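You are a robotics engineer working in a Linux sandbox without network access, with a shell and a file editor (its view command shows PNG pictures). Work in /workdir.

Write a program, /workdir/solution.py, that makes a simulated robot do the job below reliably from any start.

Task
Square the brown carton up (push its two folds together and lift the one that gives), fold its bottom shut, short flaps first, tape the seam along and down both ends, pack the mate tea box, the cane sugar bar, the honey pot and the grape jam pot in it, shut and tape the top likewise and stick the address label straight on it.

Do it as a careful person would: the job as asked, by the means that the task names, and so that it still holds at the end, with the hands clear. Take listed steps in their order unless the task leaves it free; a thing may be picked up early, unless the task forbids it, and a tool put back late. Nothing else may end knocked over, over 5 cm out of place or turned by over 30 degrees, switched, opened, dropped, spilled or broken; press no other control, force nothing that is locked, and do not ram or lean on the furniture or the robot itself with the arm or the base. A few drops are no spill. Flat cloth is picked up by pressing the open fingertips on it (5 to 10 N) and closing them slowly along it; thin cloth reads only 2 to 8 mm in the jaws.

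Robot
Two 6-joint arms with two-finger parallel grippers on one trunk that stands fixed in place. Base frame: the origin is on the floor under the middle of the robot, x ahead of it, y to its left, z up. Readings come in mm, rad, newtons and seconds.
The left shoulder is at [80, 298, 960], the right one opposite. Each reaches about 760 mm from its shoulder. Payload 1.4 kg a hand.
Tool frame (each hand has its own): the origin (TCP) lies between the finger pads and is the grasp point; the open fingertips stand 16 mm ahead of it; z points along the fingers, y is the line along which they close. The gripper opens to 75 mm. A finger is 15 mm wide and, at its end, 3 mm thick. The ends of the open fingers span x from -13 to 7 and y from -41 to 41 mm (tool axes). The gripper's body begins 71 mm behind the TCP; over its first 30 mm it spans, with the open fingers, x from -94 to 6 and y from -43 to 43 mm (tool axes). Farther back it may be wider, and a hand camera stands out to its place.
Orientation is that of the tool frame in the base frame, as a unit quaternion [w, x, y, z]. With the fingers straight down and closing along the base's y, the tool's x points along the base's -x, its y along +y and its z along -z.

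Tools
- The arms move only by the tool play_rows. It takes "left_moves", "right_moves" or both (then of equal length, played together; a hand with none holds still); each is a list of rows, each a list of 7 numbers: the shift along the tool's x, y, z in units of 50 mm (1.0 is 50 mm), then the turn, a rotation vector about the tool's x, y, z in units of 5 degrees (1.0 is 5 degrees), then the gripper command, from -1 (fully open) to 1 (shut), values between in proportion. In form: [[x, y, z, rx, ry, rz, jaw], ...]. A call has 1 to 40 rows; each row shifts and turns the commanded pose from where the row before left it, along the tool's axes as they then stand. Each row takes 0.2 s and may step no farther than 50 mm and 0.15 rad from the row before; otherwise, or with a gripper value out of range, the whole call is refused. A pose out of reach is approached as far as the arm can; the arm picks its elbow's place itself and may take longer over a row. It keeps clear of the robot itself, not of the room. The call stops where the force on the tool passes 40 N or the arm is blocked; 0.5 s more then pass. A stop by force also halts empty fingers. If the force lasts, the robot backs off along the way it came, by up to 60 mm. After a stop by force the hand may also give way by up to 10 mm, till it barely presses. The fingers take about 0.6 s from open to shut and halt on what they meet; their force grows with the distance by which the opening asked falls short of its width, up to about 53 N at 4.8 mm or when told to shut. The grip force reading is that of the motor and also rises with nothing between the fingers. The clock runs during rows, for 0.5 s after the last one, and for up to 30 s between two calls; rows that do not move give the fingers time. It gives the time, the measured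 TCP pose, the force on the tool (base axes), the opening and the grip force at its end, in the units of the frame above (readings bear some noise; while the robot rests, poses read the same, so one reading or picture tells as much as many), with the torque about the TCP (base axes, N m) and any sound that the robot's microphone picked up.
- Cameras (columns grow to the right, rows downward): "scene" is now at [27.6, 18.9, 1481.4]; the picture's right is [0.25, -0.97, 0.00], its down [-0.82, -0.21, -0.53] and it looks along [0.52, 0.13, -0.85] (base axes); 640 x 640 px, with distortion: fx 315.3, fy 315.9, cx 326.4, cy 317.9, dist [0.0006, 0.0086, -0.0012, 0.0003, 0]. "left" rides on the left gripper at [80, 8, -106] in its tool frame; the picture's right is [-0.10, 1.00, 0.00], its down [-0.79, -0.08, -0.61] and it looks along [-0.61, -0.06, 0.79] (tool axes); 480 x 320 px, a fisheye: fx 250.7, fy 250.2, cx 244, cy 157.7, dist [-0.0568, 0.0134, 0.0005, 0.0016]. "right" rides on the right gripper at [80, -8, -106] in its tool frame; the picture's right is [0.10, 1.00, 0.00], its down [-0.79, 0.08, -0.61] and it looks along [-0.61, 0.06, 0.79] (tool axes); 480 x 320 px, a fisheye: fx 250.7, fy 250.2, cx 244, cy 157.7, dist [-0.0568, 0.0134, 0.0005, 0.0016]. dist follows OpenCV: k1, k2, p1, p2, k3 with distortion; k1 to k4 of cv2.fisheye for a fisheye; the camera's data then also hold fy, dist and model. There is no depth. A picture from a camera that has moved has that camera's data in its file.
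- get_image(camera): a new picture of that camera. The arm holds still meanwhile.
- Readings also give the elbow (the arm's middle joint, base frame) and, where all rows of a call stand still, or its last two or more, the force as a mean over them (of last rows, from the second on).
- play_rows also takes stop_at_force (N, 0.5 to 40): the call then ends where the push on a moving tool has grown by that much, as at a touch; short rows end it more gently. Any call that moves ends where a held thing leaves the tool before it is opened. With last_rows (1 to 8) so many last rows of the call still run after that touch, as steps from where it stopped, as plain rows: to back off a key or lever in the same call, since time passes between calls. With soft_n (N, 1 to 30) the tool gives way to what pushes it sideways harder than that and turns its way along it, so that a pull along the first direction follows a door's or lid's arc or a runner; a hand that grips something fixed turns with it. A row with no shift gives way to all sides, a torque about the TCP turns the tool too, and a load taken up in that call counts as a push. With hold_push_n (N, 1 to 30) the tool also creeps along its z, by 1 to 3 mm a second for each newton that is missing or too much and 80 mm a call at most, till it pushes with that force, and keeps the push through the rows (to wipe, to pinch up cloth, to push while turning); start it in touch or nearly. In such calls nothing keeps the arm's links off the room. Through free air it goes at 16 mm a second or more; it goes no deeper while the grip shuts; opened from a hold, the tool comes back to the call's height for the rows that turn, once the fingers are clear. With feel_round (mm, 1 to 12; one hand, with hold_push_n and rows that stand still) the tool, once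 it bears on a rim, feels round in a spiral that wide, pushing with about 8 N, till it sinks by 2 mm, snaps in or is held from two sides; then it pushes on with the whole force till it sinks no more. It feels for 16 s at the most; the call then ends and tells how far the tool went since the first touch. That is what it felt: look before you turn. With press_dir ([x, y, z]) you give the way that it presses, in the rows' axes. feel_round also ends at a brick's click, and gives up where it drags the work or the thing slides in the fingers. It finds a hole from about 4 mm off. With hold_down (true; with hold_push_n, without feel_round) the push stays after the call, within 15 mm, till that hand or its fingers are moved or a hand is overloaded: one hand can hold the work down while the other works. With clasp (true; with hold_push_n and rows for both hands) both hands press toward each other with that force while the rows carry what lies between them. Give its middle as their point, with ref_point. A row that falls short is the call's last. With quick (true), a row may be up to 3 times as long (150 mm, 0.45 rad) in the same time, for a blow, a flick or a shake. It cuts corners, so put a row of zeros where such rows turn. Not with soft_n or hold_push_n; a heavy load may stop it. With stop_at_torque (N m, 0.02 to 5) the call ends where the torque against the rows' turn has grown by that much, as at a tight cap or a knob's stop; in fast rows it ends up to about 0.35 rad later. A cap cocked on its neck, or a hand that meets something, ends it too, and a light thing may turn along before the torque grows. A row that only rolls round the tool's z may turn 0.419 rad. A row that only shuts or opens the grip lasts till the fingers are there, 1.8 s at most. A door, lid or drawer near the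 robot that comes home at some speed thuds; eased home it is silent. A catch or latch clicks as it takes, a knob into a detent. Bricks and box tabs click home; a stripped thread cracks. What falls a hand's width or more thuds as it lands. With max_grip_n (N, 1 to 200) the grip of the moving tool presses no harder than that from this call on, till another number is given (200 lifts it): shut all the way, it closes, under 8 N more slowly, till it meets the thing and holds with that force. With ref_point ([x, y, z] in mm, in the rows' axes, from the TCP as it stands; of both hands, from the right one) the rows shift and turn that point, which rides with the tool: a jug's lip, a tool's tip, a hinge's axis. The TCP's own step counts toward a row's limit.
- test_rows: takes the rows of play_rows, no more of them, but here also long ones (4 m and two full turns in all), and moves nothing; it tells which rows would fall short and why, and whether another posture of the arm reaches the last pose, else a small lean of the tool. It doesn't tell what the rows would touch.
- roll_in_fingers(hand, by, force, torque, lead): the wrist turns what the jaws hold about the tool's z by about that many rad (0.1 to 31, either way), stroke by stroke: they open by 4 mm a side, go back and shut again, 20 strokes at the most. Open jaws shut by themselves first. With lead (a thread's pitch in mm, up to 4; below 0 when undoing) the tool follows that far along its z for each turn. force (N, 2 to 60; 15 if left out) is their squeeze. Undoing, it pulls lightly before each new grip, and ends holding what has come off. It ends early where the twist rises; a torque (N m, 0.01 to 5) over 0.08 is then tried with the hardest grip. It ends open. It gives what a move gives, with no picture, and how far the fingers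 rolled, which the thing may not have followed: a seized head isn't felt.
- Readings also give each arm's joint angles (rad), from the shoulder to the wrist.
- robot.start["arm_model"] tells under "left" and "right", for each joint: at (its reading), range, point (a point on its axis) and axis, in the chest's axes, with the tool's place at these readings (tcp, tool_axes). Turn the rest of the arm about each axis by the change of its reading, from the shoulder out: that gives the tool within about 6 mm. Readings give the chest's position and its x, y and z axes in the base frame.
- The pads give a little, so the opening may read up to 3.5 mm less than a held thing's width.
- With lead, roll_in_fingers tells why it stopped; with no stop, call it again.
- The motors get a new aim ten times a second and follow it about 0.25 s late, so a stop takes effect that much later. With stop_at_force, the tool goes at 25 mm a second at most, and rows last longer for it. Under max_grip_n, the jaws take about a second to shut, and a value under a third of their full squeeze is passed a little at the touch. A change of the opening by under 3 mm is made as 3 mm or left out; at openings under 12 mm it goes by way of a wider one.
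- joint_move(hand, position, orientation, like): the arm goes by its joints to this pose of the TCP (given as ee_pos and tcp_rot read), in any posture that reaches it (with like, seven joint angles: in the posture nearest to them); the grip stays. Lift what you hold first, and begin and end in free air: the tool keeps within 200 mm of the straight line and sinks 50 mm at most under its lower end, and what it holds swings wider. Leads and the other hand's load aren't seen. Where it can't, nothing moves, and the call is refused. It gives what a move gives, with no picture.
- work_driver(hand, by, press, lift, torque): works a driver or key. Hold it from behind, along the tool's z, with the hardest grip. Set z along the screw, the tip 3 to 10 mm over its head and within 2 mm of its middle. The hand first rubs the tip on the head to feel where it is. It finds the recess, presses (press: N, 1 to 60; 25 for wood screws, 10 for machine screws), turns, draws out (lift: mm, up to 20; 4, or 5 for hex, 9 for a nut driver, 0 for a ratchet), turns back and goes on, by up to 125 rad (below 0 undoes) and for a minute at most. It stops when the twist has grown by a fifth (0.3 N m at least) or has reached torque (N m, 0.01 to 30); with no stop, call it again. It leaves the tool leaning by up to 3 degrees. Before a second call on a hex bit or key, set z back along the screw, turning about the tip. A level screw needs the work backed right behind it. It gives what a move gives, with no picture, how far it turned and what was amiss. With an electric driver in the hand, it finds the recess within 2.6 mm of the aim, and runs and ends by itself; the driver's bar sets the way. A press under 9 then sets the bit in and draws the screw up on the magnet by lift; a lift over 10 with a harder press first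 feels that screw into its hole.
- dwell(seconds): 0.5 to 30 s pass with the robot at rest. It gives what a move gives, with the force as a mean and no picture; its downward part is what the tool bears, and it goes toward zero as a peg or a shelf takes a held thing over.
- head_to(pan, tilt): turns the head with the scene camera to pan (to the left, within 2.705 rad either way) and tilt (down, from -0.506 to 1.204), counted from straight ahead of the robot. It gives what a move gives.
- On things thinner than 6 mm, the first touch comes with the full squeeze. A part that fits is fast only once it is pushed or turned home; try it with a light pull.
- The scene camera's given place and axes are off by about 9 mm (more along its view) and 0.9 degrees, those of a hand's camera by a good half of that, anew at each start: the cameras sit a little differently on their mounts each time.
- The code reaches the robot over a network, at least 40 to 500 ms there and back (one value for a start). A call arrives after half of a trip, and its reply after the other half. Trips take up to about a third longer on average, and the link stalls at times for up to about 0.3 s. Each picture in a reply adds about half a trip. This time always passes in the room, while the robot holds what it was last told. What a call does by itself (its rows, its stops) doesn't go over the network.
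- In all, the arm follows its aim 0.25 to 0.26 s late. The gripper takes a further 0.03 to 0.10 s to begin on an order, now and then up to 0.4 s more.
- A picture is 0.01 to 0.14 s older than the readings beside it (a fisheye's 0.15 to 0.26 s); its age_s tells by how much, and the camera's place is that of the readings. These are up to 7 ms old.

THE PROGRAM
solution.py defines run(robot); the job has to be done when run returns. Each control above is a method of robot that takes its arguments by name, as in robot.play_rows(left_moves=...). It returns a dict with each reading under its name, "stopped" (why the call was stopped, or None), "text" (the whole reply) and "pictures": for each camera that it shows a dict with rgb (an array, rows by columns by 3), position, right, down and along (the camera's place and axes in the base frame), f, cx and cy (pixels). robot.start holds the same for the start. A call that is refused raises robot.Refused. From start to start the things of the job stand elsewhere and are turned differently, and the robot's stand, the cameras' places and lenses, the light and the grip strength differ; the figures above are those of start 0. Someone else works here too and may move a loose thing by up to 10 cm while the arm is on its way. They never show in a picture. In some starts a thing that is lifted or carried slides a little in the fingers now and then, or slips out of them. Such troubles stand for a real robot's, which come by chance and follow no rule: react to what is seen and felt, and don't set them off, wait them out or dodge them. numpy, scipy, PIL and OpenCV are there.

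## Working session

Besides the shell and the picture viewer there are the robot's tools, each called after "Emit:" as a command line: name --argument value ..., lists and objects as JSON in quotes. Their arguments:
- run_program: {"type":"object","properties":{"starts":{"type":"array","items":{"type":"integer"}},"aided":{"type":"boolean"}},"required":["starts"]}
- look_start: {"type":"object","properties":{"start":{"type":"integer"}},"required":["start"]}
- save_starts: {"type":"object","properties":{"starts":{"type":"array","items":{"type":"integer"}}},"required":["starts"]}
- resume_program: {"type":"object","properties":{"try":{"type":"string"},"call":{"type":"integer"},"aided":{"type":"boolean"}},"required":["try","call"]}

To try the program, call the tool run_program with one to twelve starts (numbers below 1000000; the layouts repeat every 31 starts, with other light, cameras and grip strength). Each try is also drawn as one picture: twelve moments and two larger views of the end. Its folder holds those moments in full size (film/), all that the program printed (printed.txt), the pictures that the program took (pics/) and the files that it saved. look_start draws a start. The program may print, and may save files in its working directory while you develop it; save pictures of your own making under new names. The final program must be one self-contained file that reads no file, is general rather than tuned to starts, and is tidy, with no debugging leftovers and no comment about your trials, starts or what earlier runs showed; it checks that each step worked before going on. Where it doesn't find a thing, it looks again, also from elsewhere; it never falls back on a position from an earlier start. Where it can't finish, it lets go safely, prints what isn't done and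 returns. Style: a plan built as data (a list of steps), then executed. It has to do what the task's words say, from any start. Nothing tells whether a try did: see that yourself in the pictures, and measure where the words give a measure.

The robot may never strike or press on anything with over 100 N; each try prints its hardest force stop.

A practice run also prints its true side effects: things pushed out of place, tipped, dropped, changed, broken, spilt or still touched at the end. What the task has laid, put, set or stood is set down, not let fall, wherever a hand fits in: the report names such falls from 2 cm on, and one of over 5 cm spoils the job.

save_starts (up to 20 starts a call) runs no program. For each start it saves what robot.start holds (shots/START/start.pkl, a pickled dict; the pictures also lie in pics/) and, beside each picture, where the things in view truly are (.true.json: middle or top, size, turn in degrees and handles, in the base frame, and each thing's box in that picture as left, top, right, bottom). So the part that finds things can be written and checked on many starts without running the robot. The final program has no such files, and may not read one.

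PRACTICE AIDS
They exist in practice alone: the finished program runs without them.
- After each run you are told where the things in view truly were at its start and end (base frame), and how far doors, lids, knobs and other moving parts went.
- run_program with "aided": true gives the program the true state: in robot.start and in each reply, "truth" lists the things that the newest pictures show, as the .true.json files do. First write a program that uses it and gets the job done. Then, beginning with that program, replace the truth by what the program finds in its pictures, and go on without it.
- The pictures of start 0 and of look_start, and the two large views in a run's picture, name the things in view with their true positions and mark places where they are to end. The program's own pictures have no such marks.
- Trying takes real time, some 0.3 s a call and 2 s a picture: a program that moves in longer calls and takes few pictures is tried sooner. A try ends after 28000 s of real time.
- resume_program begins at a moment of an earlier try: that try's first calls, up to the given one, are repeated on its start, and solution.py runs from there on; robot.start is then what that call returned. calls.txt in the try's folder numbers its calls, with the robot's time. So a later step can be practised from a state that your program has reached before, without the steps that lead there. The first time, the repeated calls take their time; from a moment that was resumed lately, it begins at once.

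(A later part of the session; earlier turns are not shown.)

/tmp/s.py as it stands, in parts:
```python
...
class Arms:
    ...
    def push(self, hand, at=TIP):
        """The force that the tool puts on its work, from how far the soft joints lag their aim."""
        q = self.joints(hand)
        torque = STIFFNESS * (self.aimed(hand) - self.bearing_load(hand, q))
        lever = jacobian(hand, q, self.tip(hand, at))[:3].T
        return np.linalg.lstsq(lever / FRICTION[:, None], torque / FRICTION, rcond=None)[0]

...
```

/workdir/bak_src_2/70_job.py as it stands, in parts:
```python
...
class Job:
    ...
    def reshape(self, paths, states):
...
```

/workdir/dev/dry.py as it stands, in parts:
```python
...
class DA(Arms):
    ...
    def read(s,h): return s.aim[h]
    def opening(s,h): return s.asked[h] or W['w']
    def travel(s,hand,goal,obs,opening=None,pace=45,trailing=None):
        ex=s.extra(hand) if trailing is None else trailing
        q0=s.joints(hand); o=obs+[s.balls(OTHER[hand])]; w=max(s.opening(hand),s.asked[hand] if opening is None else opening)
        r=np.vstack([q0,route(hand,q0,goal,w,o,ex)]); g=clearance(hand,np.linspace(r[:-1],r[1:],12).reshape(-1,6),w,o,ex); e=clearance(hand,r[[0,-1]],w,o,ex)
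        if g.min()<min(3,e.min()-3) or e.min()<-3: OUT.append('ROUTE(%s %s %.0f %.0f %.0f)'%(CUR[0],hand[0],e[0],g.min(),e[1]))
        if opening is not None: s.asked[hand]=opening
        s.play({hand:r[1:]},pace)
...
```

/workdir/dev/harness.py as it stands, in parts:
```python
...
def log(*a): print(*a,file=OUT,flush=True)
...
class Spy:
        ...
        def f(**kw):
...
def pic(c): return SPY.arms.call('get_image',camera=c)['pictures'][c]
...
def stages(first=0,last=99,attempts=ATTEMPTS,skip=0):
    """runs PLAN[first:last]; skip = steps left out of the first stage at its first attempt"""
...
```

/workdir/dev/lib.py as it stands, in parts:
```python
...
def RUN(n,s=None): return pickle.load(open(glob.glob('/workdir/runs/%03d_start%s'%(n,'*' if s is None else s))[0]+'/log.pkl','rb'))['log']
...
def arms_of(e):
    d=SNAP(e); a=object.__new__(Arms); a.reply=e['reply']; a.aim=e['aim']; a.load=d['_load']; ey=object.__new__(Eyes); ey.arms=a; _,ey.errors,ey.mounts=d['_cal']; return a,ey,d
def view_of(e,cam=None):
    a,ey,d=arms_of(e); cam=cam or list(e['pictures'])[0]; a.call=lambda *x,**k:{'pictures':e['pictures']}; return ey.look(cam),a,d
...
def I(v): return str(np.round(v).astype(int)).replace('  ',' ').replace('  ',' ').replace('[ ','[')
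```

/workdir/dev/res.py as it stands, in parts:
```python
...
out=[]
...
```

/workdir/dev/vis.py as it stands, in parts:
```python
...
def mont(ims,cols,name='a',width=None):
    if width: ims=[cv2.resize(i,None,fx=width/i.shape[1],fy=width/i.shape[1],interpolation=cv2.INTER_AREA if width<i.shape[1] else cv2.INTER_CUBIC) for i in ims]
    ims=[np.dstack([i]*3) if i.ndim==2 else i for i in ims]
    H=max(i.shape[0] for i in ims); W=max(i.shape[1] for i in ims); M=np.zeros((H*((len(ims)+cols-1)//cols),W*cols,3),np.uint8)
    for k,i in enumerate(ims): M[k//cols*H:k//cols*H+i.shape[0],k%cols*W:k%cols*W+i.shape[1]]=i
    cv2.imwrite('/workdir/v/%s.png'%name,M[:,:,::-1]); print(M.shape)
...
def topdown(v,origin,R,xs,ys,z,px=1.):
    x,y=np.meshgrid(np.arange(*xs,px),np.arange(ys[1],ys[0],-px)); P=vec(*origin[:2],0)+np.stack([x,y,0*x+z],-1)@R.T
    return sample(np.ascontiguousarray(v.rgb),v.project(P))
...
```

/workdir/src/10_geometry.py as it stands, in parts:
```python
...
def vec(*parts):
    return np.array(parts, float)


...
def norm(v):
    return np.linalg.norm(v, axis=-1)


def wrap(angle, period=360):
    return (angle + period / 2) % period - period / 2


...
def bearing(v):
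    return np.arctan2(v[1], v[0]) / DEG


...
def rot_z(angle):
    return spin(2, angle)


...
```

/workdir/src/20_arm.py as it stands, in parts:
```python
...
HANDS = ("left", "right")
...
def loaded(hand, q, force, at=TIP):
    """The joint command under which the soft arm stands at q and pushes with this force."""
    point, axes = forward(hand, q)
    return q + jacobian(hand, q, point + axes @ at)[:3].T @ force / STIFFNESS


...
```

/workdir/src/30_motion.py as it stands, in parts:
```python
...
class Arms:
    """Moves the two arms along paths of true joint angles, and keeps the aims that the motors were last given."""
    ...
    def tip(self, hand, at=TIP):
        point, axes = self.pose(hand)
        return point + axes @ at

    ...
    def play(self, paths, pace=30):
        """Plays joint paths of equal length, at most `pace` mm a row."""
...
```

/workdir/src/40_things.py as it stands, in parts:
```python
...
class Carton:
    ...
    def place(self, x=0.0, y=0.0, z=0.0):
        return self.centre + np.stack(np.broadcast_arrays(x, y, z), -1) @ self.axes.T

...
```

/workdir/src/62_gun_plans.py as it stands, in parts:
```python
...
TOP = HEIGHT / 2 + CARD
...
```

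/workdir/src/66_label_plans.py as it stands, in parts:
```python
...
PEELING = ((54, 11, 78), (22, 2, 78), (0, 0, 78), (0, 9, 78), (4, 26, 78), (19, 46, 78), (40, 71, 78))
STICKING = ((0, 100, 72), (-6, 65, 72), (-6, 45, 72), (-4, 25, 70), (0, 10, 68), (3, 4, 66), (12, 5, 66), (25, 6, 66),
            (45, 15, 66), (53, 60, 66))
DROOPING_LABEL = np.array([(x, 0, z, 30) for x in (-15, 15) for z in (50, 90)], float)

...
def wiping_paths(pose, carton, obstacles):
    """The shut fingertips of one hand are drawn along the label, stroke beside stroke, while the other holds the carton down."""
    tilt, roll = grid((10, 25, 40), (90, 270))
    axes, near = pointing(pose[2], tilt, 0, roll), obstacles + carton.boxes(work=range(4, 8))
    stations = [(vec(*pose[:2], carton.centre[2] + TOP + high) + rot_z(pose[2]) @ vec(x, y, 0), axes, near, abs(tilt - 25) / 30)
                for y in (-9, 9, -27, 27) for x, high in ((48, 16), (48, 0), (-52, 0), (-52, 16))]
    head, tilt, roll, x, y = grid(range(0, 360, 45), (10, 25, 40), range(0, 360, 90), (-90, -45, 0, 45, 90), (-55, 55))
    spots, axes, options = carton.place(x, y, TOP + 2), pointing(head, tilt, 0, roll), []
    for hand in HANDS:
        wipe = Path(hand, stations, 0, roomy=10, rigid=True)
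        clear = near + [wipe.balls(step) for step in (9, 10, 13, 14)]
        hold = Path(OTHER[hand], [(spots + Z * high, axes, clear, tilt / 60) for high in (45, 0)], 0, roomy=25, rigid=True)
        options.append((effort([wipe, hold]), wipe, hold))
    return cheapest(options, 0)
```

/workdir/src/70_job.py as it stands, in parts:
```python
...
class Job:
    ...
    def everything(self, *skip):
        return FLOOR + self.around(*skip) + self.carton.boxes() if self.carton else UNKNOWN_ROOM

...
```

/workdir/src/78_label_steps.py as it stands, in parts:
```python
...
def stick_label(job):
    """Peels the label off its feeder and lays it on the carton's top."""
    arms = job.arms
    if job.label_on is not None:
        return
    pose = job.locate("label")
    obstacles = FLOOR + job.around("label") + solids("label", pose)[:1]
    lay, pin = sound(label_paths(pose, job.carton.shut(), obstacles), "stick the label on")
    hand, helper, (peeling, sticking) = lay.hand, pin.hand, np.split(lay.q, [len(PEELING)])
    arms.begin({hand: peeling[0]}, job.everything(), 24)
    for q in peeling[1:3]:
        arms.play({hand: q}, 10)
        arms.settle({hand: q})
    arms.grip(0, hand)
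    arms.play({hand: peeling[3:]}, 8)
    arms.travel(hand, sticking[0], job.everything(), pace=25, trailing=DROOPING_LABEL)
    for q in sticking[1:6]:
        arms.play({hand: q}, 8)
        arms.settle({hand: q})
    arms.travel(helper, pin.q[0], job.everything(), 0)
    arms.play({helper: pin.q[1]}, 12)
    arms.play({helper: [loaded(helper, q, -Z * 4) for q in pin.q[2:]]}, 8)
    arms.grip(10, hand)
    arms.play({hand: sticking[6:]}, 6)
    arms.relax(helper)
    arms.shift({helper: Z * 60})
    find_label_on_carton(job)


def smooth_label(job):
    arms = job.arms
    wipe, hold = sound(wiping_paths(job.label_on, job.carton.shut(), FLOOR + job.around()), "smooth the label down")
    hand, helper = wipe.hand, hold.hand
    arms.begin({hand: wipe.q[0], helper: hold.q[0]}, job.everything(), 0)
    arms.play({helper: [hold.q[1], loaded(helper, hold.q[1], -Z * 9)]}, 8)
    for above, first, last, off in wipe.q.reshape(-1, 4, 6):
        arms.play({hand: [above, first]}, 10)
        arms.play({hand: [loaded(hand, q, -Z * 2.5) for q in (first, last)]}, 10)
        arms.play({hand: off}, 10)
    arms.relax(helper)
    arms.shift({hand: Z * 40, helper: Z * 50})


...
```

View /workdir/runs/108_start3/film.png

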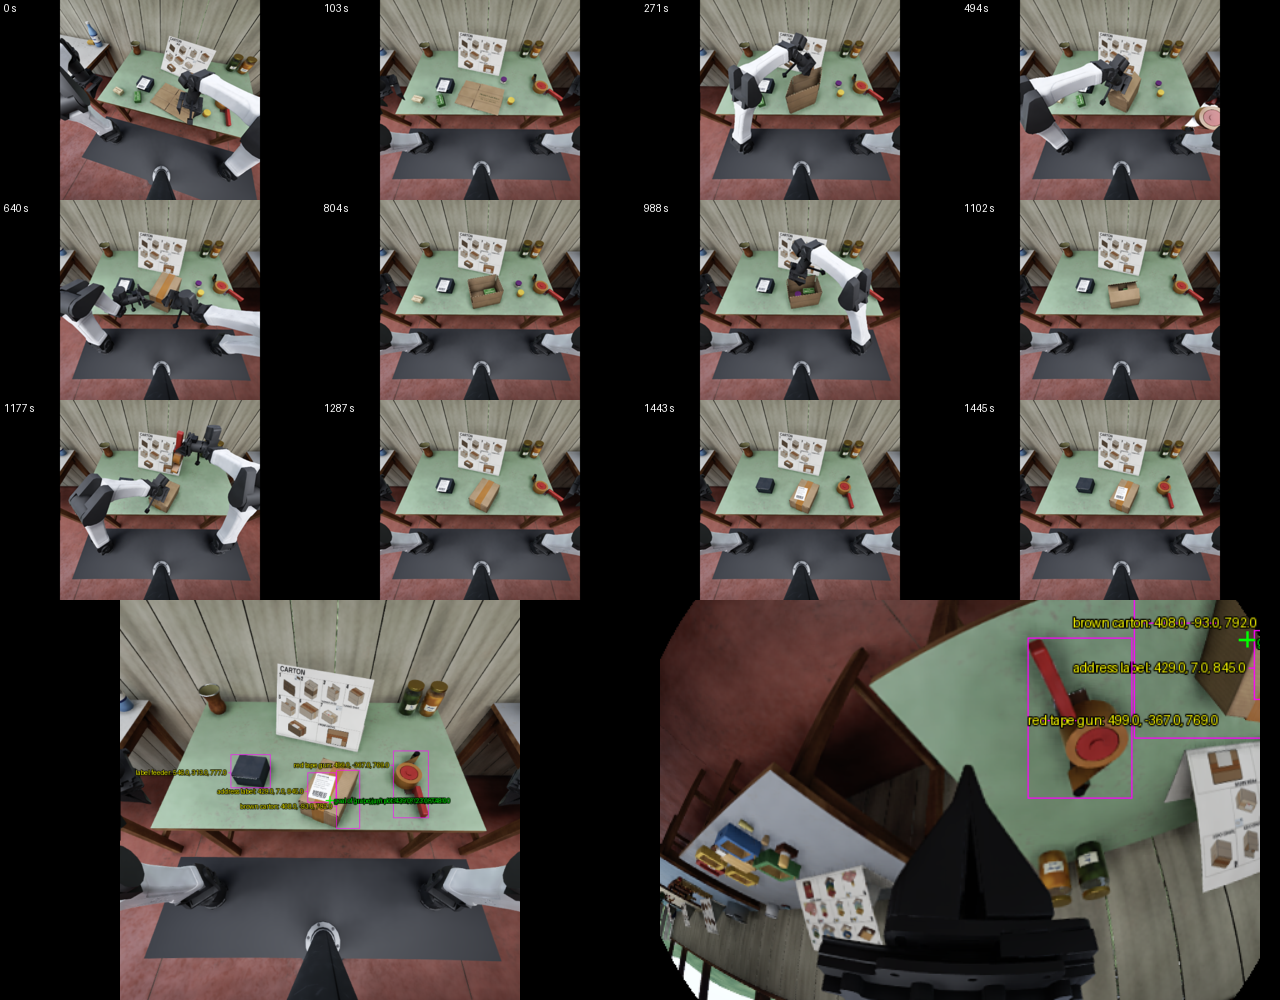

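```bash
cd /workdir/dev; sed -n 1,200p h*.py | grep -n "def true_carton" -A14; OMP_NUM_THREADS=1 python3 - <<'EOF'
from vis import *
ims=[]
for n,s in [(108,s) for s in (3,1,8,11,15,16,18,19,21,23,24)]+[(107,s) for s in (6,10,13,14,22,25)]:
    L=RUN(n,s); txt=open(f'../runs/{n}_start{s}/out.txt').read().splitlines()
    ns=[int(l.split()[0][1:]) for l in txt if 'find stuck' in l][:2]
    o=''
    for k in ns:
        e=[e for e in L if e['pictures'] and e['n']<=k][-1]
        T={t['name']:t for t in (e.get('truth') or e['reply'].get('truth') or [])}
        if not T: print(e.keys()); break
        c,l=T.get('brown carton'),T.get('address label')
        if c and l:
            R=rot_z(c['yaw']-180); mid=np.array(c['centre'])+R@vec(0,77,0); o+=' | C%s %d L%s %.1f z%.1f'%(I(mid[:2]),c['yaw'],I(((l['centre']-mid)@R)[:2]),wrap(l['yaw']-90-c['yaw'],180),l['centre'][2])
        if n==108 and s in(3,1,21,23):
            v,a,d=view_of(e); im=topdown(v,d['carton'].centre,rot_z(bearing(d['carton'].axes[:,0])),(-140,140),(-100,110),845,.75); ims.append(np.nan_to_num(im).astype(np.uint8))
    print(n,s,o)
mont(ims,4)
EOF
```

```text
38:def true_carton(T=None):
39-    """z axis: toward the bottom flaps, or up when it stands; from the newest truth of any parts"""
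40-    T=T or SPY.T; fl={k:v for k,v in T.items() if k.endswith('flap')}; new=max(v.get('n',0) for v in fl.values())
41-    from scipy.optimize import least_squares
42-    idx={'right':0,'left':1,'back':2,'front':3}
43-    th=max([(T[k].get('n',0),abs(180*(k[0]=='b')-T[k]['now'])) for k in ('right wall','left wall','back wall') if k in T])[1]
44-    def build(p):
45-        ang=lambda e:[T.get('%s %s flap'%(n,e),{'now':0})['now'] for n in idx]
46-        return Carton(p[:3],from_rotvec(p[3:]),ang('bottom'),ang('top'),th)
47-    def res(p):
48-        c=build(p); r=[]
49-        for k,v in T.items():
50-            w=k.split(); wt=1 if v.get('n',0)>=new else 1e-3
51-            if k=='brown carton': r+=list((c.wall(3)[0]-v['centre'])*wt)
52-            elif w[-1]=='wall': r+=list((c.wall(idx[w[0]])[0]-v['centre'])*wt)
108 3  | C[448 -21] 152 L[-7 23] -2.0 z848.0 | C[439 -23] 156 L[-21 23] 9.0 z845.0
108 1  | C[455 -16] 148 L[-6 27] 1.0 z845.0 | C[455 -16] 148 L[-6 27] 1.0 z845.0
108 8  | C[451 -19] 153 L[-6 22] -3.0 z846.0 | C[451 -19] 153 L[-6 22] -3.0 z845.0
108 11  | C[448 -21] 151 L[-6 27] 1.0 z845.0 | C[448 -21] 151 L[-7 28] 1.0 z845.0
108 15  | C[445 5] 154 L[-2 25] 0.0 z845.0 | C[445 5] 154 L[-2 25] 0.0 z845.0
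108 16  | C[446 -37] 145 L[-2 29] 1.0 z845.0 | C[446 -37] 145 L[-3 30] 1.0 z845.0
108 18  | C[446 -18] 151 L[-7 27] 1.0 z846.0 | C[445 -17] 152 L[-5 27] 0.0 z845.0
108 19  | C[449 -19] 151 L[-6 26] 1.0 z845.0 | C[448 -18] 152 L[-4 26] 0.0 z845.0
108 21  | C[460 -3] 152 L[-16 23] 0.0 z845.0 | C[460 -3] 152 L[-16 23] 0.0 z845.0
108 23  | C[475 -18] 148 L[-5 22] -2.0 z847.0 | C[475 -18] 148 L[-5 22] -2.0 z846.0
108 24  | C[450 -16] 148 L[-1 25] 0.0 z846.0 | C[450 -16] 148 L[-2 24] 0.0 z845.0
107 6  | C[466 -19] 148 L[-4 26] 1.0 z845.0 | C[450 -8] 150 L[-4 26] 1.0 z845.0
107 10  | C[450 -16] 151 L[-3 17] 4.0 z845.0 | C[430 -5] 153 L[-3 18] 4.0 z845.0
107 13  | C[435 -36] 147 L[-5 30] -3.0 z845.0 | C[405 -15] 154 L[-6 30] -3.0 z845.0
107 14  | C[448 -20] 149 L[-5 27] 0.0 z845.0 | C[425 -6] 152 L[-6 28] 0.0 z845.0
107 22  | C[446 -15] 151 L[-2 26] 1.0 z846.0 | C[426 -1] 155 L[-1 25] 1.0 z845.0
107 25  | C[447 -19] 153 L[-3 24] -1.0 z846.0 | C[428 -8] 155 L[-4 23] 0.0 z845.0
(560, 1496, 3)
```

View /workdir/v/a.png

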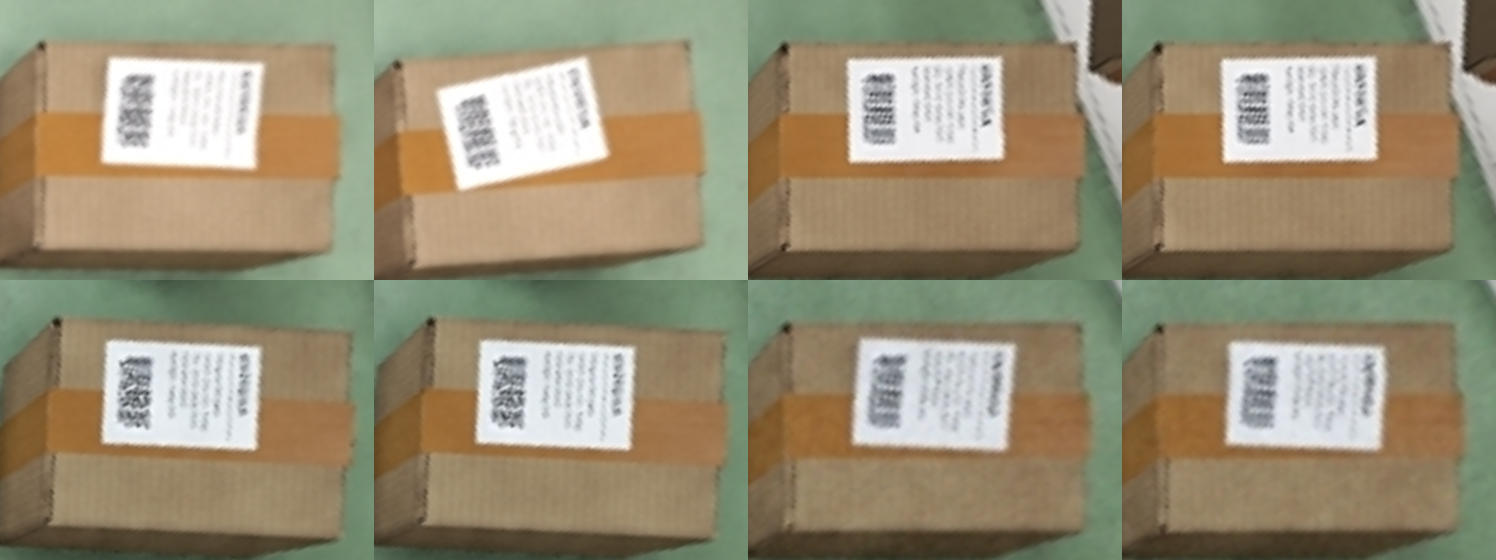

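```bash
cd /workdir/dev; OMP_NUM_THREADS=1 python3 - <<'EOF'
from vis import *
for s in (3,23,1):
    L=RUN(108,s); txt=open(f'../runs/108_start{s}/out.txt').read().splitlines()
    k=[int(l.split()[0][1:]) for l in txt if 'find stuck' in l][0]
    print('start',s)
    for e in L:
        if k-10<=e['n']<=k+16 and e['name']!='get_image':
            a,ey,d=arms_of(e); c=d['carton']; o='#%d'%e['n']
            for h in HANDS:
                p=(a.tip(h)-c.place(0,0,TOP))@c.axes
                if p[2]<80: o+=' | %s%s F%s w%.1f'%(h[0],I(p),I(a.push(h)@c.axes),a.opening(h))
            T={t['name']:t for t in (e.get('truth') or e['reply'].get('truth') or [])}
            if len(o)>5: print(o,e['reply'].get('heard',''))
EOF
```

```text
start 3
#580 | l[-45 33 5] F[-3 1 1] w0.2 
#581 | l[-45 33 6] F[-2 1 1] w0.2 | r[35 25 67] F[1 1 -2] w0.0 
#582 | l[-45 33 6] F[-2 1 1] w0.2 | r[35 27 24] F[1 1 -3] w0.0 
#583 | l[-45 33 6] F[-2 1 1] w0.2 | r[18 20 -2] F[-1 1 -4] w0.0 
#584 | l[-45 33 4] F[-3 2 1] w10.3 | r[17 20 -2] F[-1 1 -4] w0.0 
#585 | l[-92 44 60] F[-7 3 3] w10.3 | r[17 20 -2] F[-1 1 -4] w0.0 
#586 | l[-93 44 60] F[-6 3 3] w10.3 | r[17 18 0] F[0 0 -1] w0.0 
#587 | l[-92 44 60] F[-7 3 3] w10.3 | r[14 17 58] F[0 0 0] w0.0 
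#588 | r[14 17 58] F[0 0 0] w0.0 
#591 | r[88 -55 52] F[0 0 -1] w0.0 
#592 | l[43 12 17] F[1 0 -1] w0.0 | r[88 -55 53] F[0 0 -1] w0.0 
#593 | l[43 11 17] F[1 0 -1] w0.0 | r[87 -60 -5] F[0 0 -7] w0.0 
#594 | l[44 12 4] F[1 0 -1] w0.0 | r[87 -60 -5] F[0 0 -7] w0.0 
#595 | l[-51 16 0] F[-1 0 -1] w0.0 | r[87 -60 -5] F[0 0 -7] w0.0 
#596 | l[-57 18 12] F[0 0 1] w0.0 | r[87 -60 -5] F[0 0 -7] w0.0 
#597 | l[43 31 6] F[2 0 -2] w0.0 | r[87 -60 -5] F[0 0 -7] w0.0 
#598 | l[-50 36 1] F[-1 0 -2] w0.0 | r[87 -60 -5] F[0 0 -7] w0.0 
#599 | l[-57 36 14] F[0 0 0] w0.0 | r[87 -60 -5] F[0 0 -7] w0.0 
#600 | l[42 -5 4] F[1 0 -1] w0.0 | r[87 -60 -5] F[0 0 -7] w0.0 
#601 | l[-55 -1 -1] F[-1 0 -2] w0.0 | r[87 -60 -5] F[0 0 -7] w0.0 
#602 | l[-58 0 13] F[0 0 1] w0.0 | r[87 -60 -5] F[0 0 -7] w0.0 
#603 | l[44 50 4] F[1 0 -2] w0.0 | r[87 -60 -5] F[0 0 -7] w0.0 
#604 | l[-53 53 -2] F[0 0 -1] w0.0 | r[86 -59 -5] F[0 0 -6] w0.0 
#605 | l[-56 53 14] F[0 0 0] w0.0 | r[86 -59 -5] F[0 0 -6] w0.0 
#606 | l[-57 54 14] F[0 0 0] w0.0 | r[81 -60 -3] F[0 0 0] w0.0 
start 23
#571 | l[-46 33 5] F[-2 1 -1] w0.3 
#572 | l[-46 33 6] F[-1 1 -1] w0.3 | r[39 28 59] F[0 0 0] w0.0 
#573 | l[-46 33 6] F[-1 1 -1] w0.3 | r[39 28 15] F[0 0 0] w0.0 
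#574 | l[-46 33 6] F[-1 1 -1] w0.3 | r[29 24 -2] F[-3 0 -3] w0.0 
#575 | l[-46 33 6] F[-1 1 -1] w10.2 | r[28 24 -2] F[-3 0 -3] w0.0 
#576 | l[-94 44 55] F[-4 1 1] w10.2 | r[28 24 -2] F[-3 0 -3] w0.0 
#577 | l[-94 44 55] F[-4 2 1] w10.2 | r[31 24 -1] F[0 0 0] w0.0 
#578 | l[-94 44 55] F[-4 1 1] w10.2 | r[33 25 54] F[-1 0 2] w0.0 
#579 | r[32 25 53] F[-1 0 2] w0.0 
#582 | r[88 -56 46] F[0 0 0] w0.0 
#583 | l[42 14 14] F[0 0 0] w0.0 | r[88 -56 47] F[0 0 0] w0.0 
#584 | l[42 14 15] F[0 0 0] w0.0 | r[87 -56 -2] F[0 0 -8] w0.0 
#585 | l[44 13 3] F[1 0 -1] w0.0 | r[88 -57 -2] F[0 0 -8] w0.0 
#586 | l[-52 16 -2] F[-3 0 0] w0.0 | r[88 -57 -2] F[0 0 -8] w0.0 
#587 | l[-56 17 10] F[-2 0 2] w0.0 | r[88 -57 -2] F[0 0 -8] w0.0 
#588 | l[46 31 2] F[2 0 -1] w0.0 | r[88 -57 -2] F[0 0 -8] w0.0 
#589 | l[-49 35 0] F[-4 0 1] w0.0 | r[87 -56 -2] F[0 0 -8] w0.0 
#590 | l[-56 37 9] F[-3 -1 3] w0.0 | r[87 -56 -2] F[0 0 -8] w0.0 
#591 | l[43 -6 2] F[0 0 0] w0.0 | r[87 -56 -2] F[0 0 -8] w0.0 
#592 | l[-53 -1 -3] F[-3 0 1] w0.0 | r[87 -56 -2] F[0 0 -8] w0.0 
#593 | l[-57 0 10] F[-2 0 2] w0.0 | r[87 -56 -2] F[0 0 -8] w0.0 
#594 | l[47 48 3] F[1 0 -1] w0.0 | r[87 -56 -2] F[0 0 -8] w0.0 
#595 | l[-49 54 -2] F[-4 -1 1] w0.0 | r[87 -56 -2] F[0 0 -8] w0.0 
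#596 | l[-54 55 9] F[-4 -1 4] w0.0 | r[87 -56 -2] F[0 0 -8] w0.0 
#597 | l[-54 54 9] F[-3 -1 4] w0.0 | r[87 -55 0] F[0 0 -1] w0.0 
start 1
#558 | l[-46 28 5] F[0 0 0] w0.0 
#559 | l[-46 28 4] F[0 0 0] w0.0 | r[36 30 59] F[0 0 0] w0.0 
#560 | l[-46 28 4] F[0 0 0] w0.0 | r[37 31 18] F[0 1 -1] w0.0 
#561 | l[-47 28 3] F[0 0 0] w0.0 | r[26 26 -3] F[-2 1 -3] w0.0 
#562 | l[-47 28 3] F[0 0 0] w10.0 | r[25 26 -3] F[-2 1 -3] w0.0 
#563 | l[-96 28 63] F[0 0 0] w10.0 | r[24 26 -3] F[-2 1 -3] w0.0 
#564 | l[-96 28 63] F[0 0 0] w10.0 | r[27 28 -3] F[0 0 0] w0.0 
#565 | l[-96 28 63] F[0 0 0] w10.0 | r[26 31 50] F[0 0 2] w0.0 
#566 | r[26 31 51] F[0 0 1] w0.0 
#569 | l[38 18 21] F[2 0 -2] w0.0 
#570 | l[39 18 21] F[2 0 -2] w0.0 | r[41 -51 45] F[1 -1 2] w0.0 
#571 | l[39 18 21] F[2 0 -2] w0.0 | r[42 -53 -4] F[1 -1 -6] w0.0 
#572 | l[40 18 8] F[2 0 -2] w0.0 | r[44 -53 -4] F[0 -1 -6] w0.0 
#573 | l[-62 19 -2] F[0 0 -2] w0.0 | r[44 -53 -4] F[1 -1 -6] w0.0 
#574 | l[-61 19 16] F[1 0 0] w0.0 | r[44 -53 -4] F[1 -1 -6] w0.0 
#575 | l[39 38 7] F[2 -1 -2] w0.0 | r[44 -53 -4] F[1 -1 -6] w0.0 
#576 | l[-60 36 -2] F[0 0 -1] w0.0 | r[44 -53 -4] F[1 -1 -7] w0.0 
#577 | l[-62 36 15] F[1 0 0] w0.0 | r[44 -53 -4] F[1 -1 -7] w0.0 
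#578 | l[41 3 8] F[2 0 -3] w0.0 | r[44 -53 -4] F[1 -1 -6] w0.0 
#579 | l[-62 2 -2] F[0 0 -2] w0.0 | r[44 -53 -4] F[1 -1 -6] w0.0 
#580 | l[-62 1 16] F[1 0 -1] w0.0 | r[44 -53 -4] F[1 -1 -7] w0.0 
#581 | l[40 56 7] F[2 0 -2] w0.0 | r[44 -53 -4] F[1 -1 -6] w0.0 
#582 | l[-61 56 -2] F[0 0 -2] w0.0 | r[44 -53 -4] F[1 -1 -7] w0.0 
#583 | l[-64 54 14] F[0 0 0] w0.0 | r[44 -53 -4] F[1 -1 -7] w0.0 
#584 | l[-64 54 15] F[0 0 0] w0.0 | r[41 -51 -2] F[0 0 0] w0.0 
```

```bash
cd /workdir/dev; OMP_NUM_THREADS=1 python3 - <<'EOF'
from vis import *
for s in (3,23,1):
    L=RUN(108,s); txt=open(f'../runs/108_start{s}/out.txt').read().splitlines()
    k=[int(l.split()[0][1:]) for l in txt if 'find stuck' in l][0]
    last=None
    for e in L:
        if e['n']>=k-14:
            T={t['name']:t for t in (e.get('truth') or e['reply'].get('truth') or [])}
            l=T.get('address label'); c=T.get('brown carton')
            if l and str(l)!=last: last=str(l); print(s,e['n'],{k:v for k,v in l.items() if k not in('name','box')},c and (c['centre'],c['yaw']))
print([ (t['name'],[k for k in t]) for t in T.values()])
EOF
cat res.py; tail -5 ../runs/108_start3/printed.txt
```

```text
3 576 {'centre': [455.0, 0.0, 855.0], 'size': [76.0, 114.0, 0.0], 'yaw': -120.0, 'tilt': 6, 'foot_top_z': [845.0, 865.0]} ([412.0, -89.0, 792.0], 152.0)
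3 577 {'centre': [455.0, 0.0, 854.0], 'size': [76.0, 114.0, 0.0], 'yaw': -120.0, 'tilt': 6, 'foot_top_z': [845.0, 864.0]} ([412.0, -89.0, 792.0], 152.0)
3 578 {'centre': [455.0, 0.0, 855.0], 'size': [76.0, 114.0, 0.0], 'yaw': -120.0, 'tilt': 6, 'foot_top_z': [845.0, 865.0]} ([412.0, -89.0, 792.0], 152.0)
3 580 {'centre': [455.0, 1.0, 855.0], 'size': [76.0, 114.0, 0.0], 'yaw': -120.0, 'tilt': 6, 'foot_top_z': [845.0, 865.0]} ([412.0, -89.0, 792.0], 152.0)
3 584 {'centre': [454.0, 2.0, 852.0], 'size': [76.0, 114.0, 0.0], 'yaw': -120.0, 'tilt': 6, 'foot_top_z': [845.0, 859.0]} ([412.0, -89.0, 792.0], 152.0)
3 585 {'centre': [453.0, 2.0, 848.0], 'size': [76.0, 114.0, 0.0], 'yaw': -120.0, 'tilt': 6, 'foot_top_z': [845.0, 850.0]} ([412.0, -89.0, 792.0], 152.0)
3 593 {'centre': [453.0, 2.0, 848.0], 'size': [76.0, 114.0, 0.0], 'yaw': -120.0, 'tilt': 6, 'foot_top_z': [845.0, 851.0]} ([412.0, -89.0, 792.0], 152.0)
3 598 {'centre': [453.0, 2.0, 848.0], 'size': [76.0, 114.0, 0.0], 'yaw': -120.0, 'tilt': 6, 'foot_top_z': [845.0, 850.0]} ([412.0, -89.0, 792.0], 152.0)
3 604 {'centre': [429.0, 7.0, 845.0], 'size': [76.0, 114.0, 0.0], 'yaw': -105.0, 'tilt': 0, 'foot_top_z': [845.0, 845.0]} ([408.0, -93.0, 792.0], 156.0)
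23 567 {'centre': [485.0, 1.0, 856.0], 'size': [76.0, 114.0, 0.0], 'yaw': -123.0, 'tilt': 9, 'foot_top_z': [844.0, 868.0]} ([434.0, -83.0, 792.0], 148.0)
23 568 {'centre': [484.0, 2.0, 854.0], 'size': [76.0, 114.0, 0.0], 'yaw': -123.0, 'tilt': 5, 'foot_top_z': [845.0, 864.0]} ([434.0, -83.0, 792.0], 148.0)
23 569 {'centre': [483.0, 1.0, 854.0], 'size': [76.0, 114.0, 0.0], 'yaw': -124.0, 'tilt': 6, 'foot_top_z': [845.0, 864.0]} ([434.0, -83.0, 792.0], 148.0)
23 571 {'centre': [484.0, 2.0, 854.0], 'size': [76.0, 114.0, 0.0], 'yaw': -124.0, 'tilt': 6, 'foot_top_z': [845.0, 864.0]} ([434.0, -83.0, 792.0], 148.0)
23 572 {'centre': [483.0, 3.0, 855.0], 'size': [76.0, 114.0, 0.0], 'yaw': -124.0, 'tilt': 6, 'foot_top_z': [845.0, 865.0]} ([434.0, -83.0, 792.0], 148.0)
23 573 {'centre': [483.0, 2.0, 855.0], 'size': [76.0, 114.0, 0.0], 'yaw': -124.0, 'tilt': 6, 'foot_top_z': [845.0, 865.0]} ([434.0, -83.0, 792.0], 148.0)
23 575 {'centre': [483.0, 3.0, 852.0], 'size': [76.0, 114.0, 0.0], 'yaw': -124.0, 'tilt': 6, 'foot_top_z': [845.0, 860.0]} ([434.0, -83.0, 792.0], 148.0)
23 576 {'centre': [482.0, 4.0, 847.0], 'size': [76.0, 114.0, 0.0], 'yaw': -124.0, 'tilt': 6, 'foot_top_z': [845.0, 850.0]} ([434.0, -83.0, 792.0], 148.0)
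23 595 {'centre': [482.0, 4.0, 846.0], 'size': [76.0, 114.0, 0.0], 'yaw': -124.0, 'tilt': 6, 'foot_top_z': [845.0, 848.0]} ([434.0, -83.0, 792.0], 148.0)
1 554 {'centre': [468.0, 8.0, 855.0], 'size': [76.0, 114.0, 0.0], 'yaw': -122.0, 'tilt': 7, 'foot_top_z': [845.0, 866.0]} ([415.0, -82.0, 792.0], 147.0)
1 555 {'centre': [468.0, 8.0, 855.0], 'size': [76.0, 114.0, 0.0], 'yaw': -122.0, 'tilt': 5, 'foot_top_z': [845.0, 865.0]} ([415.0, -82.0, 792.0], 147.0)
1 556 {'centre': [468.0, 8.0, 854.0], 'size': [76.0, 114.0, 0.0], 'yaw': -122.0, 'tilt': 4, 'foot_top_z': [845.0, 864.0]} ([415.0, -82.0, 792.0], 147.0)
1 557 {'centre': [467.0, 8.0, 854.0], 'size': [76.0, 114.0, 0.0], 'yaw': -122.0, 'tilt': 4, 'foot_top_z': [845.0, 864.0]} ([415.0, -81.0, 792.0], 147.0)
1 558 {'centre': [466.0, 9.0, 853.0], 'size': [76.0, 114.0, 0.0], 'yaw': -122.0, 'tilt': 1, 'foot_top_z': [845.0, 861.0]} ([414.0, -81.0, 792.0], 147.0)
1 562 {'centre': [465.0, 10.0, 850.0], 'size': [76.0, 114.0, 0.0], 'yaw': -121.0, 'tilt': 0, 'foot_top_z': [845.0, 856.0]} ([414.0, -81.0, 792.0], 148.0)
1 563 {'centre': [464.0, 10.0, 845.0], 'size': [76.0, 114.0, 0.0], 'yaw': -121.0, 'tilt': 0, 'foot_top_z': [845.0, 846.0]} ([414.0, -81.0, 792.0], 148.0)
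1 579 {'centre': [464.0, 10.0, 845.0], 'size': [76.0, 114.0, 0.0], 'yaw': -121.0, 'tilt': 0, 'foot_top_z': [845.0, 845.0]} ([414.0, -81.0, 792.0], 148.0)
[('brown carton', ['name', 'centre', 'size', 'yaw', 'tilt', 'foot_top_z']), ('cane sugar bar', ['name', 'centre', 'size', 'yaw', 'tilt', 'foot_top_z']), ('grape jam pot', ['name', 'centre', 'size', 'yaw', 'tilt', 'foot_top_z']), ('address label', ['name', 'centre', 'size', 'yaw', 'tilt', 'foot_top_z']), ('red tape gun', ['name', 'centre', 'size', 'yaw', 'tilt', 'foot_top_z', 'handles'])]
#!/usr/bin/env python3
"""res.py try call [try call ...] -> python source restoring the commanded state"""
import sys,pickle,glob,numpy as np
out=[]
for name,call in zip(sys.argv[1::2],sys.argv[2::2]):
    n,*st=name.split('_'); t=glob.glob(f'/workdir/runs/{int(n):03d}_'+('start'+st[0] if st else '*'))[0]; L=pickle.load(open(t+'/log.pkl','rb'))
    e=[x for x in L['log'] if x['n']==int(call)][0]
    out.append(dict(tag=t.split('start')[-1],n=e['n'],aim={h:v.tolist() for h,v in e['aim'].items()},asked={h:float(v) for h,v in e['asked'].items()},reply=e['reply'],T=e['T'],snap=e.get('snap')))
print('RESUMES=',repr(out))
Trouble make sure that the label is straight the label is not straight
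Trouble make sure that the label is straight the label is not straight
Trouble make sure that the label is straight the label is not straight
Trouble make sure that the label is straight the label is not straight
Trouble make sure that the label is straight the label is not straight
```

```bash
cd /workdir; cat dev/mk.sh; ls dev; sed -n '/^def stages/,$p' dev/h*.py | head -60; grep -n "def pic" -A6 dev/h*.py
```

```text
#!/bin/bash
# mk.sh files... : src + harness + files + stdin -> solution.py
cd /workdir; (cat src/*.py dev/harness.py "$@"; cat) > solution.py; python3 -m py_compile solution.py; date +%T
_m.py
_r.py
_t.py
_t2.py
_w.py
all.py
base0.py
bot.py
cache.py
cal.py
cams.py
cset.py
dry.py
ex1.py
ex_fold.py
ex_gun.py
ex_long.py
ex_turn.py
extra.json
fake.py
film.py
fset.py
fset2.py
gun_true.py
harness.py
kin.py
kin0.py
last.sh
lay.py
lib.py
mk.sh
mkset.py
mont.py
o.sh
oo.sh
res.py
s1.py
seen.json
show.py
sq.py
stiff.py
t.py
t1.py
t2.py
t3.py
t4.py
t5.py
t6.py
t7.py
t8.py
t9.py
top.py
tr.py
vis.py
z.py
def stages(first=0,last=99,attempts=ATTEMPTS,skip=0):
    """runs PLAN[first:last]; skip = steps left out of the first stage at its first attempt"""
    job=JOB
    for number,(what,steps) in list(enumerate(PLAN))[first:last]:
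        for job.attempt in range(attempts):
            if succeeds(job,[free_hands,take_stock_again]+steps if job.attempt else steps[skip*(number==first):],what): break
        else:
            succeeds(job,[free_hands],'free the hands'); log('GAVE UP',what); return
    log('FINISHED')
def dev_run(robot,main):
    global SPY,JOB,RESUME
    if 'RESUMES' in globals(): RESUME=min(RESUMES,key=lambda r:abs(r['reply']['time_s']-robot.start['time_s']) if 'time_s' in robot.start else 0)
    SPY=Spy(robot); a=Arms(SPY); SPY.arms=a; JOB=Job(a,Eyes(a) if 'RESUME' not in globals() else object.__new__(Eyes)); JOB.eyes.arms=a; SPY.snap=snap
    if 'RESUME' in globals():
        a.aim={h:np.array(v) for h,v in RESUME['aim'].items()}; a.asked=RESUME['asked']
        if RESUME['snap']:
            d=thaw(pickle.loads(base64.b64decode(RESUME['snap']))); a.load=d.pop('_load'); off,JOB.eyes.errors,JOB.eyes.mounts=d.pop('_cal'); [set_offset(h,off[h]) for h in HANDS]; vars(JOB).update(d)
    try: main(a)
    except Exception:
        log("CRASH",repr(sys.exc_info()[1]),[(f.name,f.lineno) for f in traceback.extract_tb(sys.exc_info()[2])][-4:]); print('CRASH')
    finally: SPY.save()
def run(robot): dev_run(robot,main)
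37:def pic(c): return SPY.arms.call('get_image',camera=c)['pictures'][c]
38-def true_carton(T=None):
39-    """z axis: toward the bottom flaps, or up when it stands; from the newest truth of any parts"""
40-    T=T or SPY.T; fl={k:v for k,v in T.items() if k.endswith('flap')}; new=max(v.get('n',0) for v in fl.values())
41-    from scipy.optimize import least_squares
42-    idx={'right':0,'left':1,'back':2,'front':3}
43-    th=max([(T[k].get('n',0),abs(180*(k[0]=='b')-T[k]['now'])) for k in ('right wall','left wall','back wall') if k in T])[1]
```

```bash
cd /workdir; python3 dev/res.py 108_3 556 > dev/_r.py; cat > dev/_l.py <<'EOF'
_play=Arms.play
def _p(self,paths,pace=30):
    names=[f.name for f in traceback.extract_stack()[-2:]]
    _play(self,paths,pace)
    c=JOB.carton
    if ('smooth_label' in names or 'stick_label' in names) and min(norm(self.tip(h)-c.place(0,0,TOP)) for h in HANDS)<130:
        pic('scene'); l=SPY.T['address label']; k=SPY.T['brown carton']; R=rot_z(k['yaw']-180); mid=np.array(k['centre'])+R@vec(0,77,0)
        o='#%d lab%d %s yaw %d tilt %d z%s C%s %d'%(SPY.n,SPY.n-l['n'],I(((l['centre']-mid)@R)[:2]),wrap(l['yaw']-90-k['yaw'],180),l['tilt'],I(vec(*l['foot_top_z'])-845),I(mid[:2]),k['yaw'])
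        for h in HANDS:
            p=(self.tip(h)-c.place(0,0,TOP))@c.axes
            if p[2]<80: o+=' | %s%s F%s'%(h[0],I(p),I(self.push(h)@c.axes))
        log(o)
Arms.play=_p
EOF
dev/mk.sh dev/_r.py dev/_l.py <<'EOF'
def main(a): stages(14,attempts=1)
EOF
```

```text
20:27:55
```

Emit:
resume_program --try "108_start3" --call 556 --aided true

```text
start 3: the program ran to its end; ended at 1452 s after 75 calls; force stops 0; side effects: none; picture: runs/109_start3/film.png
truly, at the start (base frame, mm): mate tea box middle [409.0, 335.0, 761.0], turned -157.0 degrees; brown carton inside top [445.0, 98.0, 818.0], turned -108.0 degrees; cane sugar bar middle [422.0, 521.0, 758.0], turned -105.0 degrees; honey pot middle [410.0, -232.0, 763.0], turned 86.0 degrees; grape jam pot middle [624.0, -195.0, 763.0], turned -119.0 degrees; address label middle [520.0, 316.0, 815.0], turned -97.0 degrees; brown carton back bottom flap middle [357.0, -31.0, 751.0], turned to 0.0 degrees (shut 90.0, open 0.0); brown carton right bottom flap middle [350.0, -66.0, 744.0], turned to -0.0 degrees (shut 90.0, open 0.0); brown carton back wall middle [442.0, -58.0, 751.0], turned to 178.0 degrees (shut 90.0, open 0.0); brown carton front bottom flap middle [402.0, 112.0, 742.0], turned to 0.0 degrees (shut 90.0, open 0.0); brown carton left bottom flap middle [417.0, 144.0, 748.0], turned to 0.0 degrees (shut 90.0, open 0.0); brown carton back top flap middle [527.0, -85.0, 751.0], turned to 0.0 degrees (shut 90.0, open 0.0); brown carton left wall middle [498.0, 118.0, 748.0], turned to 2.0 degrees (shut 90.0, open 0.0); brown carton front top flap middle [572.0, 58.0, 742.0], turned to 0.0 degrees (shut 90.0, open 0.0); brown carton left top flap middle [579.0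, 93.0, 748.0], turned to 0.0 degrees (shut 90.0, open 0.0); red tape gun middle [504.0, -366.0, 769.0], turned 2.0 degrees
truly, at the end (base frame, mm): brown carton middle [411.0, -89.0, 792.0], turned 152.0 degrees; mate tea box middle [514.0, -11.0, 768.0], turned 146.0 degrees; brown carton inside top [447.0, -21.0, 748.0], turned 152.0 degrees; cane sugar bar middle [483.0, -72.0, 765.0], turned 151.0 degrees; honey pot middle [362.0, -15.0, 770.0], turned -112.0 degrees; grape jam pot middle [423.0, 17.0, 770.0], turned 57.0 degrees; address label middle [451.0, 4.0, 845.0], turned -119.0 degrees; red tape gun middle [499.0, -367.0, 769.0], turned 1.0 degrees; label feeder middle [546.0, 313.0, 777.0], turned -97.0 degrees
truly, parts that move: brown carton back bottom flap turns from 90 (shut) to 0 (open) degrees: 0 at the start, -4.8 to 90.3 on the way, 90 at the end; brown carton right bottom flap turns from 90 (shut) to 0 (open) degrees: -0 at the start, -1.4 to 140.5 on the way, 89.7 at the end; brown carton back wall turns from 90 (shut) to 0 (open) degrees: 178 at the start, 45 to 178 on the way, 90 at the end; brown carton front bottom flap turns from 90 (shut) to 0 (open) degrees: 0 at the start, -10.5 to 90.3 on the way, 90 at the end; brown carton left bottom flap turns from 90 (shut) to 0 (open) degrees: 0 at the start, -0.2 to 137.3 on the way, 89.7 at the end; brown carton back top flap turns from 90 (shut) to 0 (open) degrees: 0 at the start, -3.8 to 90.3 on the way, 89.8 at the end; brown carton left wall turns from 90 (shut) to 0 (open) degrees: 2 at the start, 2 to 135 on the way, 90 at the end; brown carton front top flap turns from 90 (shut) to 0 (open) degrees: 0 at the start, -1.4 to 90.3 on the way, 90 at the end
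```

```bash
cd /workdir; cat runs/109*/out.txt | cut -c1-150
```

```text
#557 MOVED honey pot [398.  51. 770.] -> [363. -15. 770.] 0 since 398
#557 find label scene [519 317  -7] 0.80 [-1  1  0]
#568 lab0 [-4 23] yaw -1 tilt 33 z[18 79] C[448 -21] 152 | l[-36  29  67] F[-4  1  2]
#571 lab0 [-3 23] yaw -1 tilt 33 z[0 60] C[448 -21] 152 | l[-36  30  47] F[-3  1  2]
#574 lab0 [-2 22] yaw -1 tilt 21 z[-1 40] C[448 -21] 152 | l[-39  31  27] F[-1  0  1]
#577 lab0 [-2 23] yaw -2 tilt 12 z[0 26] C[448 -21] 152 | l[-41  32  13] F[-2  1  1]
#581 lab0 [-5 24] yaw -2 tilt 6 z[0 20] C[448 -21] 152 | l[-45  32   6] F[-2  1  1]
#588 lab0 [-7 23] yaw -2 tilt 5 z[0 19] C[448 -21] 152 | l[-46  32   5] F[-3  1  2] | r[36 26 24] F[1  1 -3]
#590 lab0 [-7 23] yaw -2 tilt 5 z[0 19] C[448 -21] 152 | l[-46  32   5] F[-3  1  1] | r[17 20 -2] F[-1  1 -4]
#593 lab0 [-8 24] yaw -1 tilt 0 z[0 1] C[448 -21] 152 | l[-92  45  62] F[-4  2  2] | r[15 21 -3] F[-1  1 -4]
#598 find stuck scene [451   3 152] 0.93 [ -1   -1 -179]
== #598 stick_label done t=1385 cpu 0
#602 lab0 [-8 23] yaw -1 tilt 0 z[0 1] C[448 -21] 152 | l[40 14 18] F[2  0 -1] | r[88 -60  -5] F[0  0 -6]
#604 lab0 [-8 23] yaw -1 tilt 0 z[0 1] C[448 -21] 152 | l[41 14  4] F[2  0 -1] | r[88 -60  -5] F[0  0 -6]
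#606 lab0 [-8 23] yaw -1 tilt 0 z[0 1] C[448 -21] 152 | l[-57  15  -1] F[-1  0 -1] | r[88 -60  -5] F[0  0 -7]
#608 lab0 [-8 23] yaw -1 tilt 0 z[0 1] C[448 -21] 152 | l[-60  16  14] F[0 0 1] | r[87 -60  -5] F[0  0 -6]
#610 lab0 [-8 23] yaw -1 tilt 0 z[0 1] C[448 -21] 152 | l[39 33  6] F[2  0 -2] | r[87 -60  -5] F[0  0 -6]
#612 lab0 [-8 24] yaw -1 tilt 0 z[0 1] C[448 -21] 152 | l[-58  33  -1] F[0  0 -2] | r[87 -60  -5] F[0  0 -6]
#614 lab0 [-8 24] yaw -1 tilt 0 z[0 1] C[448 -21] 152 | l[-61  35  15] F[0 0 0] | r[87 -60  -5] F[0  0 -6]
#616 lab0 [-8 24] yaw -1 tilt 0 z[0 1] C[448 -21] 152 | l[39 -4  5] F[2  0 -1] | r[87 -60  -5] F[0  0 -6]
#618 lab0 [-8 24] yaw -1 tilt 0 z[0 0] C[448 -21] 152 | l[-56  -4  -1] F[-1  0 -1] | r[87 -60  -5] F[0  0 -7]
#620 lab0 [-8 24] yaw -1 tilt 0 z[0 0] C[448 -21] 152 | l[-61  -2  14] F[0 0 1] | r[87 -60  -5] F[0  0 -6]
#622 lab0 [-8 24] yaw -1 tilt 0 z[0 0] C[448 -21] 152 | l[40 50  5] F[2  0 -2] | r[87 -60  -5] F[0  0 -7]
#624 lab0 [-8 24] yaw -1 tilt 0 z[0 1] C[447 -21] 152 | l[-57  51  -1] F[-1  0 -1] | r[87 -60  -5] F[0  0 -7]
#626 lab0 [-8 24] yaw -1 tilt 0 z[0 1] C[447 -21] 152 | l[-61  52  14] F[0 0 0] | r[87 -60  -5] F[0  0 -7]
== #628 smooth_label done t=1442 cpu 0
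#631 find stuck scene [451   4 152] 0.93 [  0    0 -179]
== #631 check_label done t=1451 cpu 0
FINISHED
```

```bash
cd /workdir; python3 - <<'EOF'
def sub(f,a,b,n=1):
    s=open(f).read(); assert s.count(a)>=1,(f,a); open(f,'w').write(s.replace(a,b) if n==0 else s.replace(a,b,n))
f='src/66_label_plans.py'
sub(f,'''    """The shut fingertips of one hand are drawn along the label, stroke beside stroke, while the other holds the carton down."""''',
'''    """The shut fingertips of one hand press the label on, dab by dab and then in strokes; the other holds the carton down."""''')
sub(f,'''                for y in (-9, 9, -27, 27) for x, high in ((48, 16), (48, 0), (-52, 0), (-52, 16))]''',
'''                for y, first, last in WIPING for x, high in ((first, 16), (first, 0), (last, 0), (last, 16))]''')
sub(f,'''DROOPING_LABEL =''','''WIPING = [(0, x, x) for x in (42, 20, -2, -24, -46)] + [(y, 44, -48) for y in (0, -23, 23)]
DROOPING_LABEL =''')
sub(f,'for step in (9, 10, 13, 14)]','for step in (-7, -6, -3, -2)]')
sub(f,'(3, 4, 66), (12, 5, 66)','(3, 3, 66), (12, 4, 66)')
f='src/78_label_steps.py'
sub(f,'''    arms.travel(helper, pin.q[0], job.everything(), 0)
''','''    arms.play({hand: loaded(hand, sticking[5], -Z * 1.5)}, 6)
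    arms.travel(helper, pin.q[0], job.everything(), 0)
''')
sub(f,'''    arms.play({helper: [hold.q[1], loaded(helper, hold.q[1], -Z * 9)]}, 8)
    for above, first, last, off in wipe.q.reshape(-1, 4, 6):
        arms.play({hand: [above, first]}, 10)
        arms.play({hand: [loaded(hand, q, -Z * 2.5) for q in (first, last)]}, 10)
        arms.play({hand: off}, 10)
''','''    arms.play({helper: [hold.q[1], loaded(helper, hold.q[1], -Z * 12)]}, 8)
    for above, first, last, off in wipe.q.reshape(-1, 4, 6):
        arms.play({hand: [above, first, loaded(hand, first, -Z * 7)]}, 8)
        arms.play({hand: [loaded(hand, q, -Z * 4.5) for q in (first, last)] + [off]}, 8)
''')
EOF
dev/mk.sh dev/_r.py dev/_l.py <<'EOF'
def main(a): stages(14,attempts=1)
EOF
```

```text
20:48:26
```

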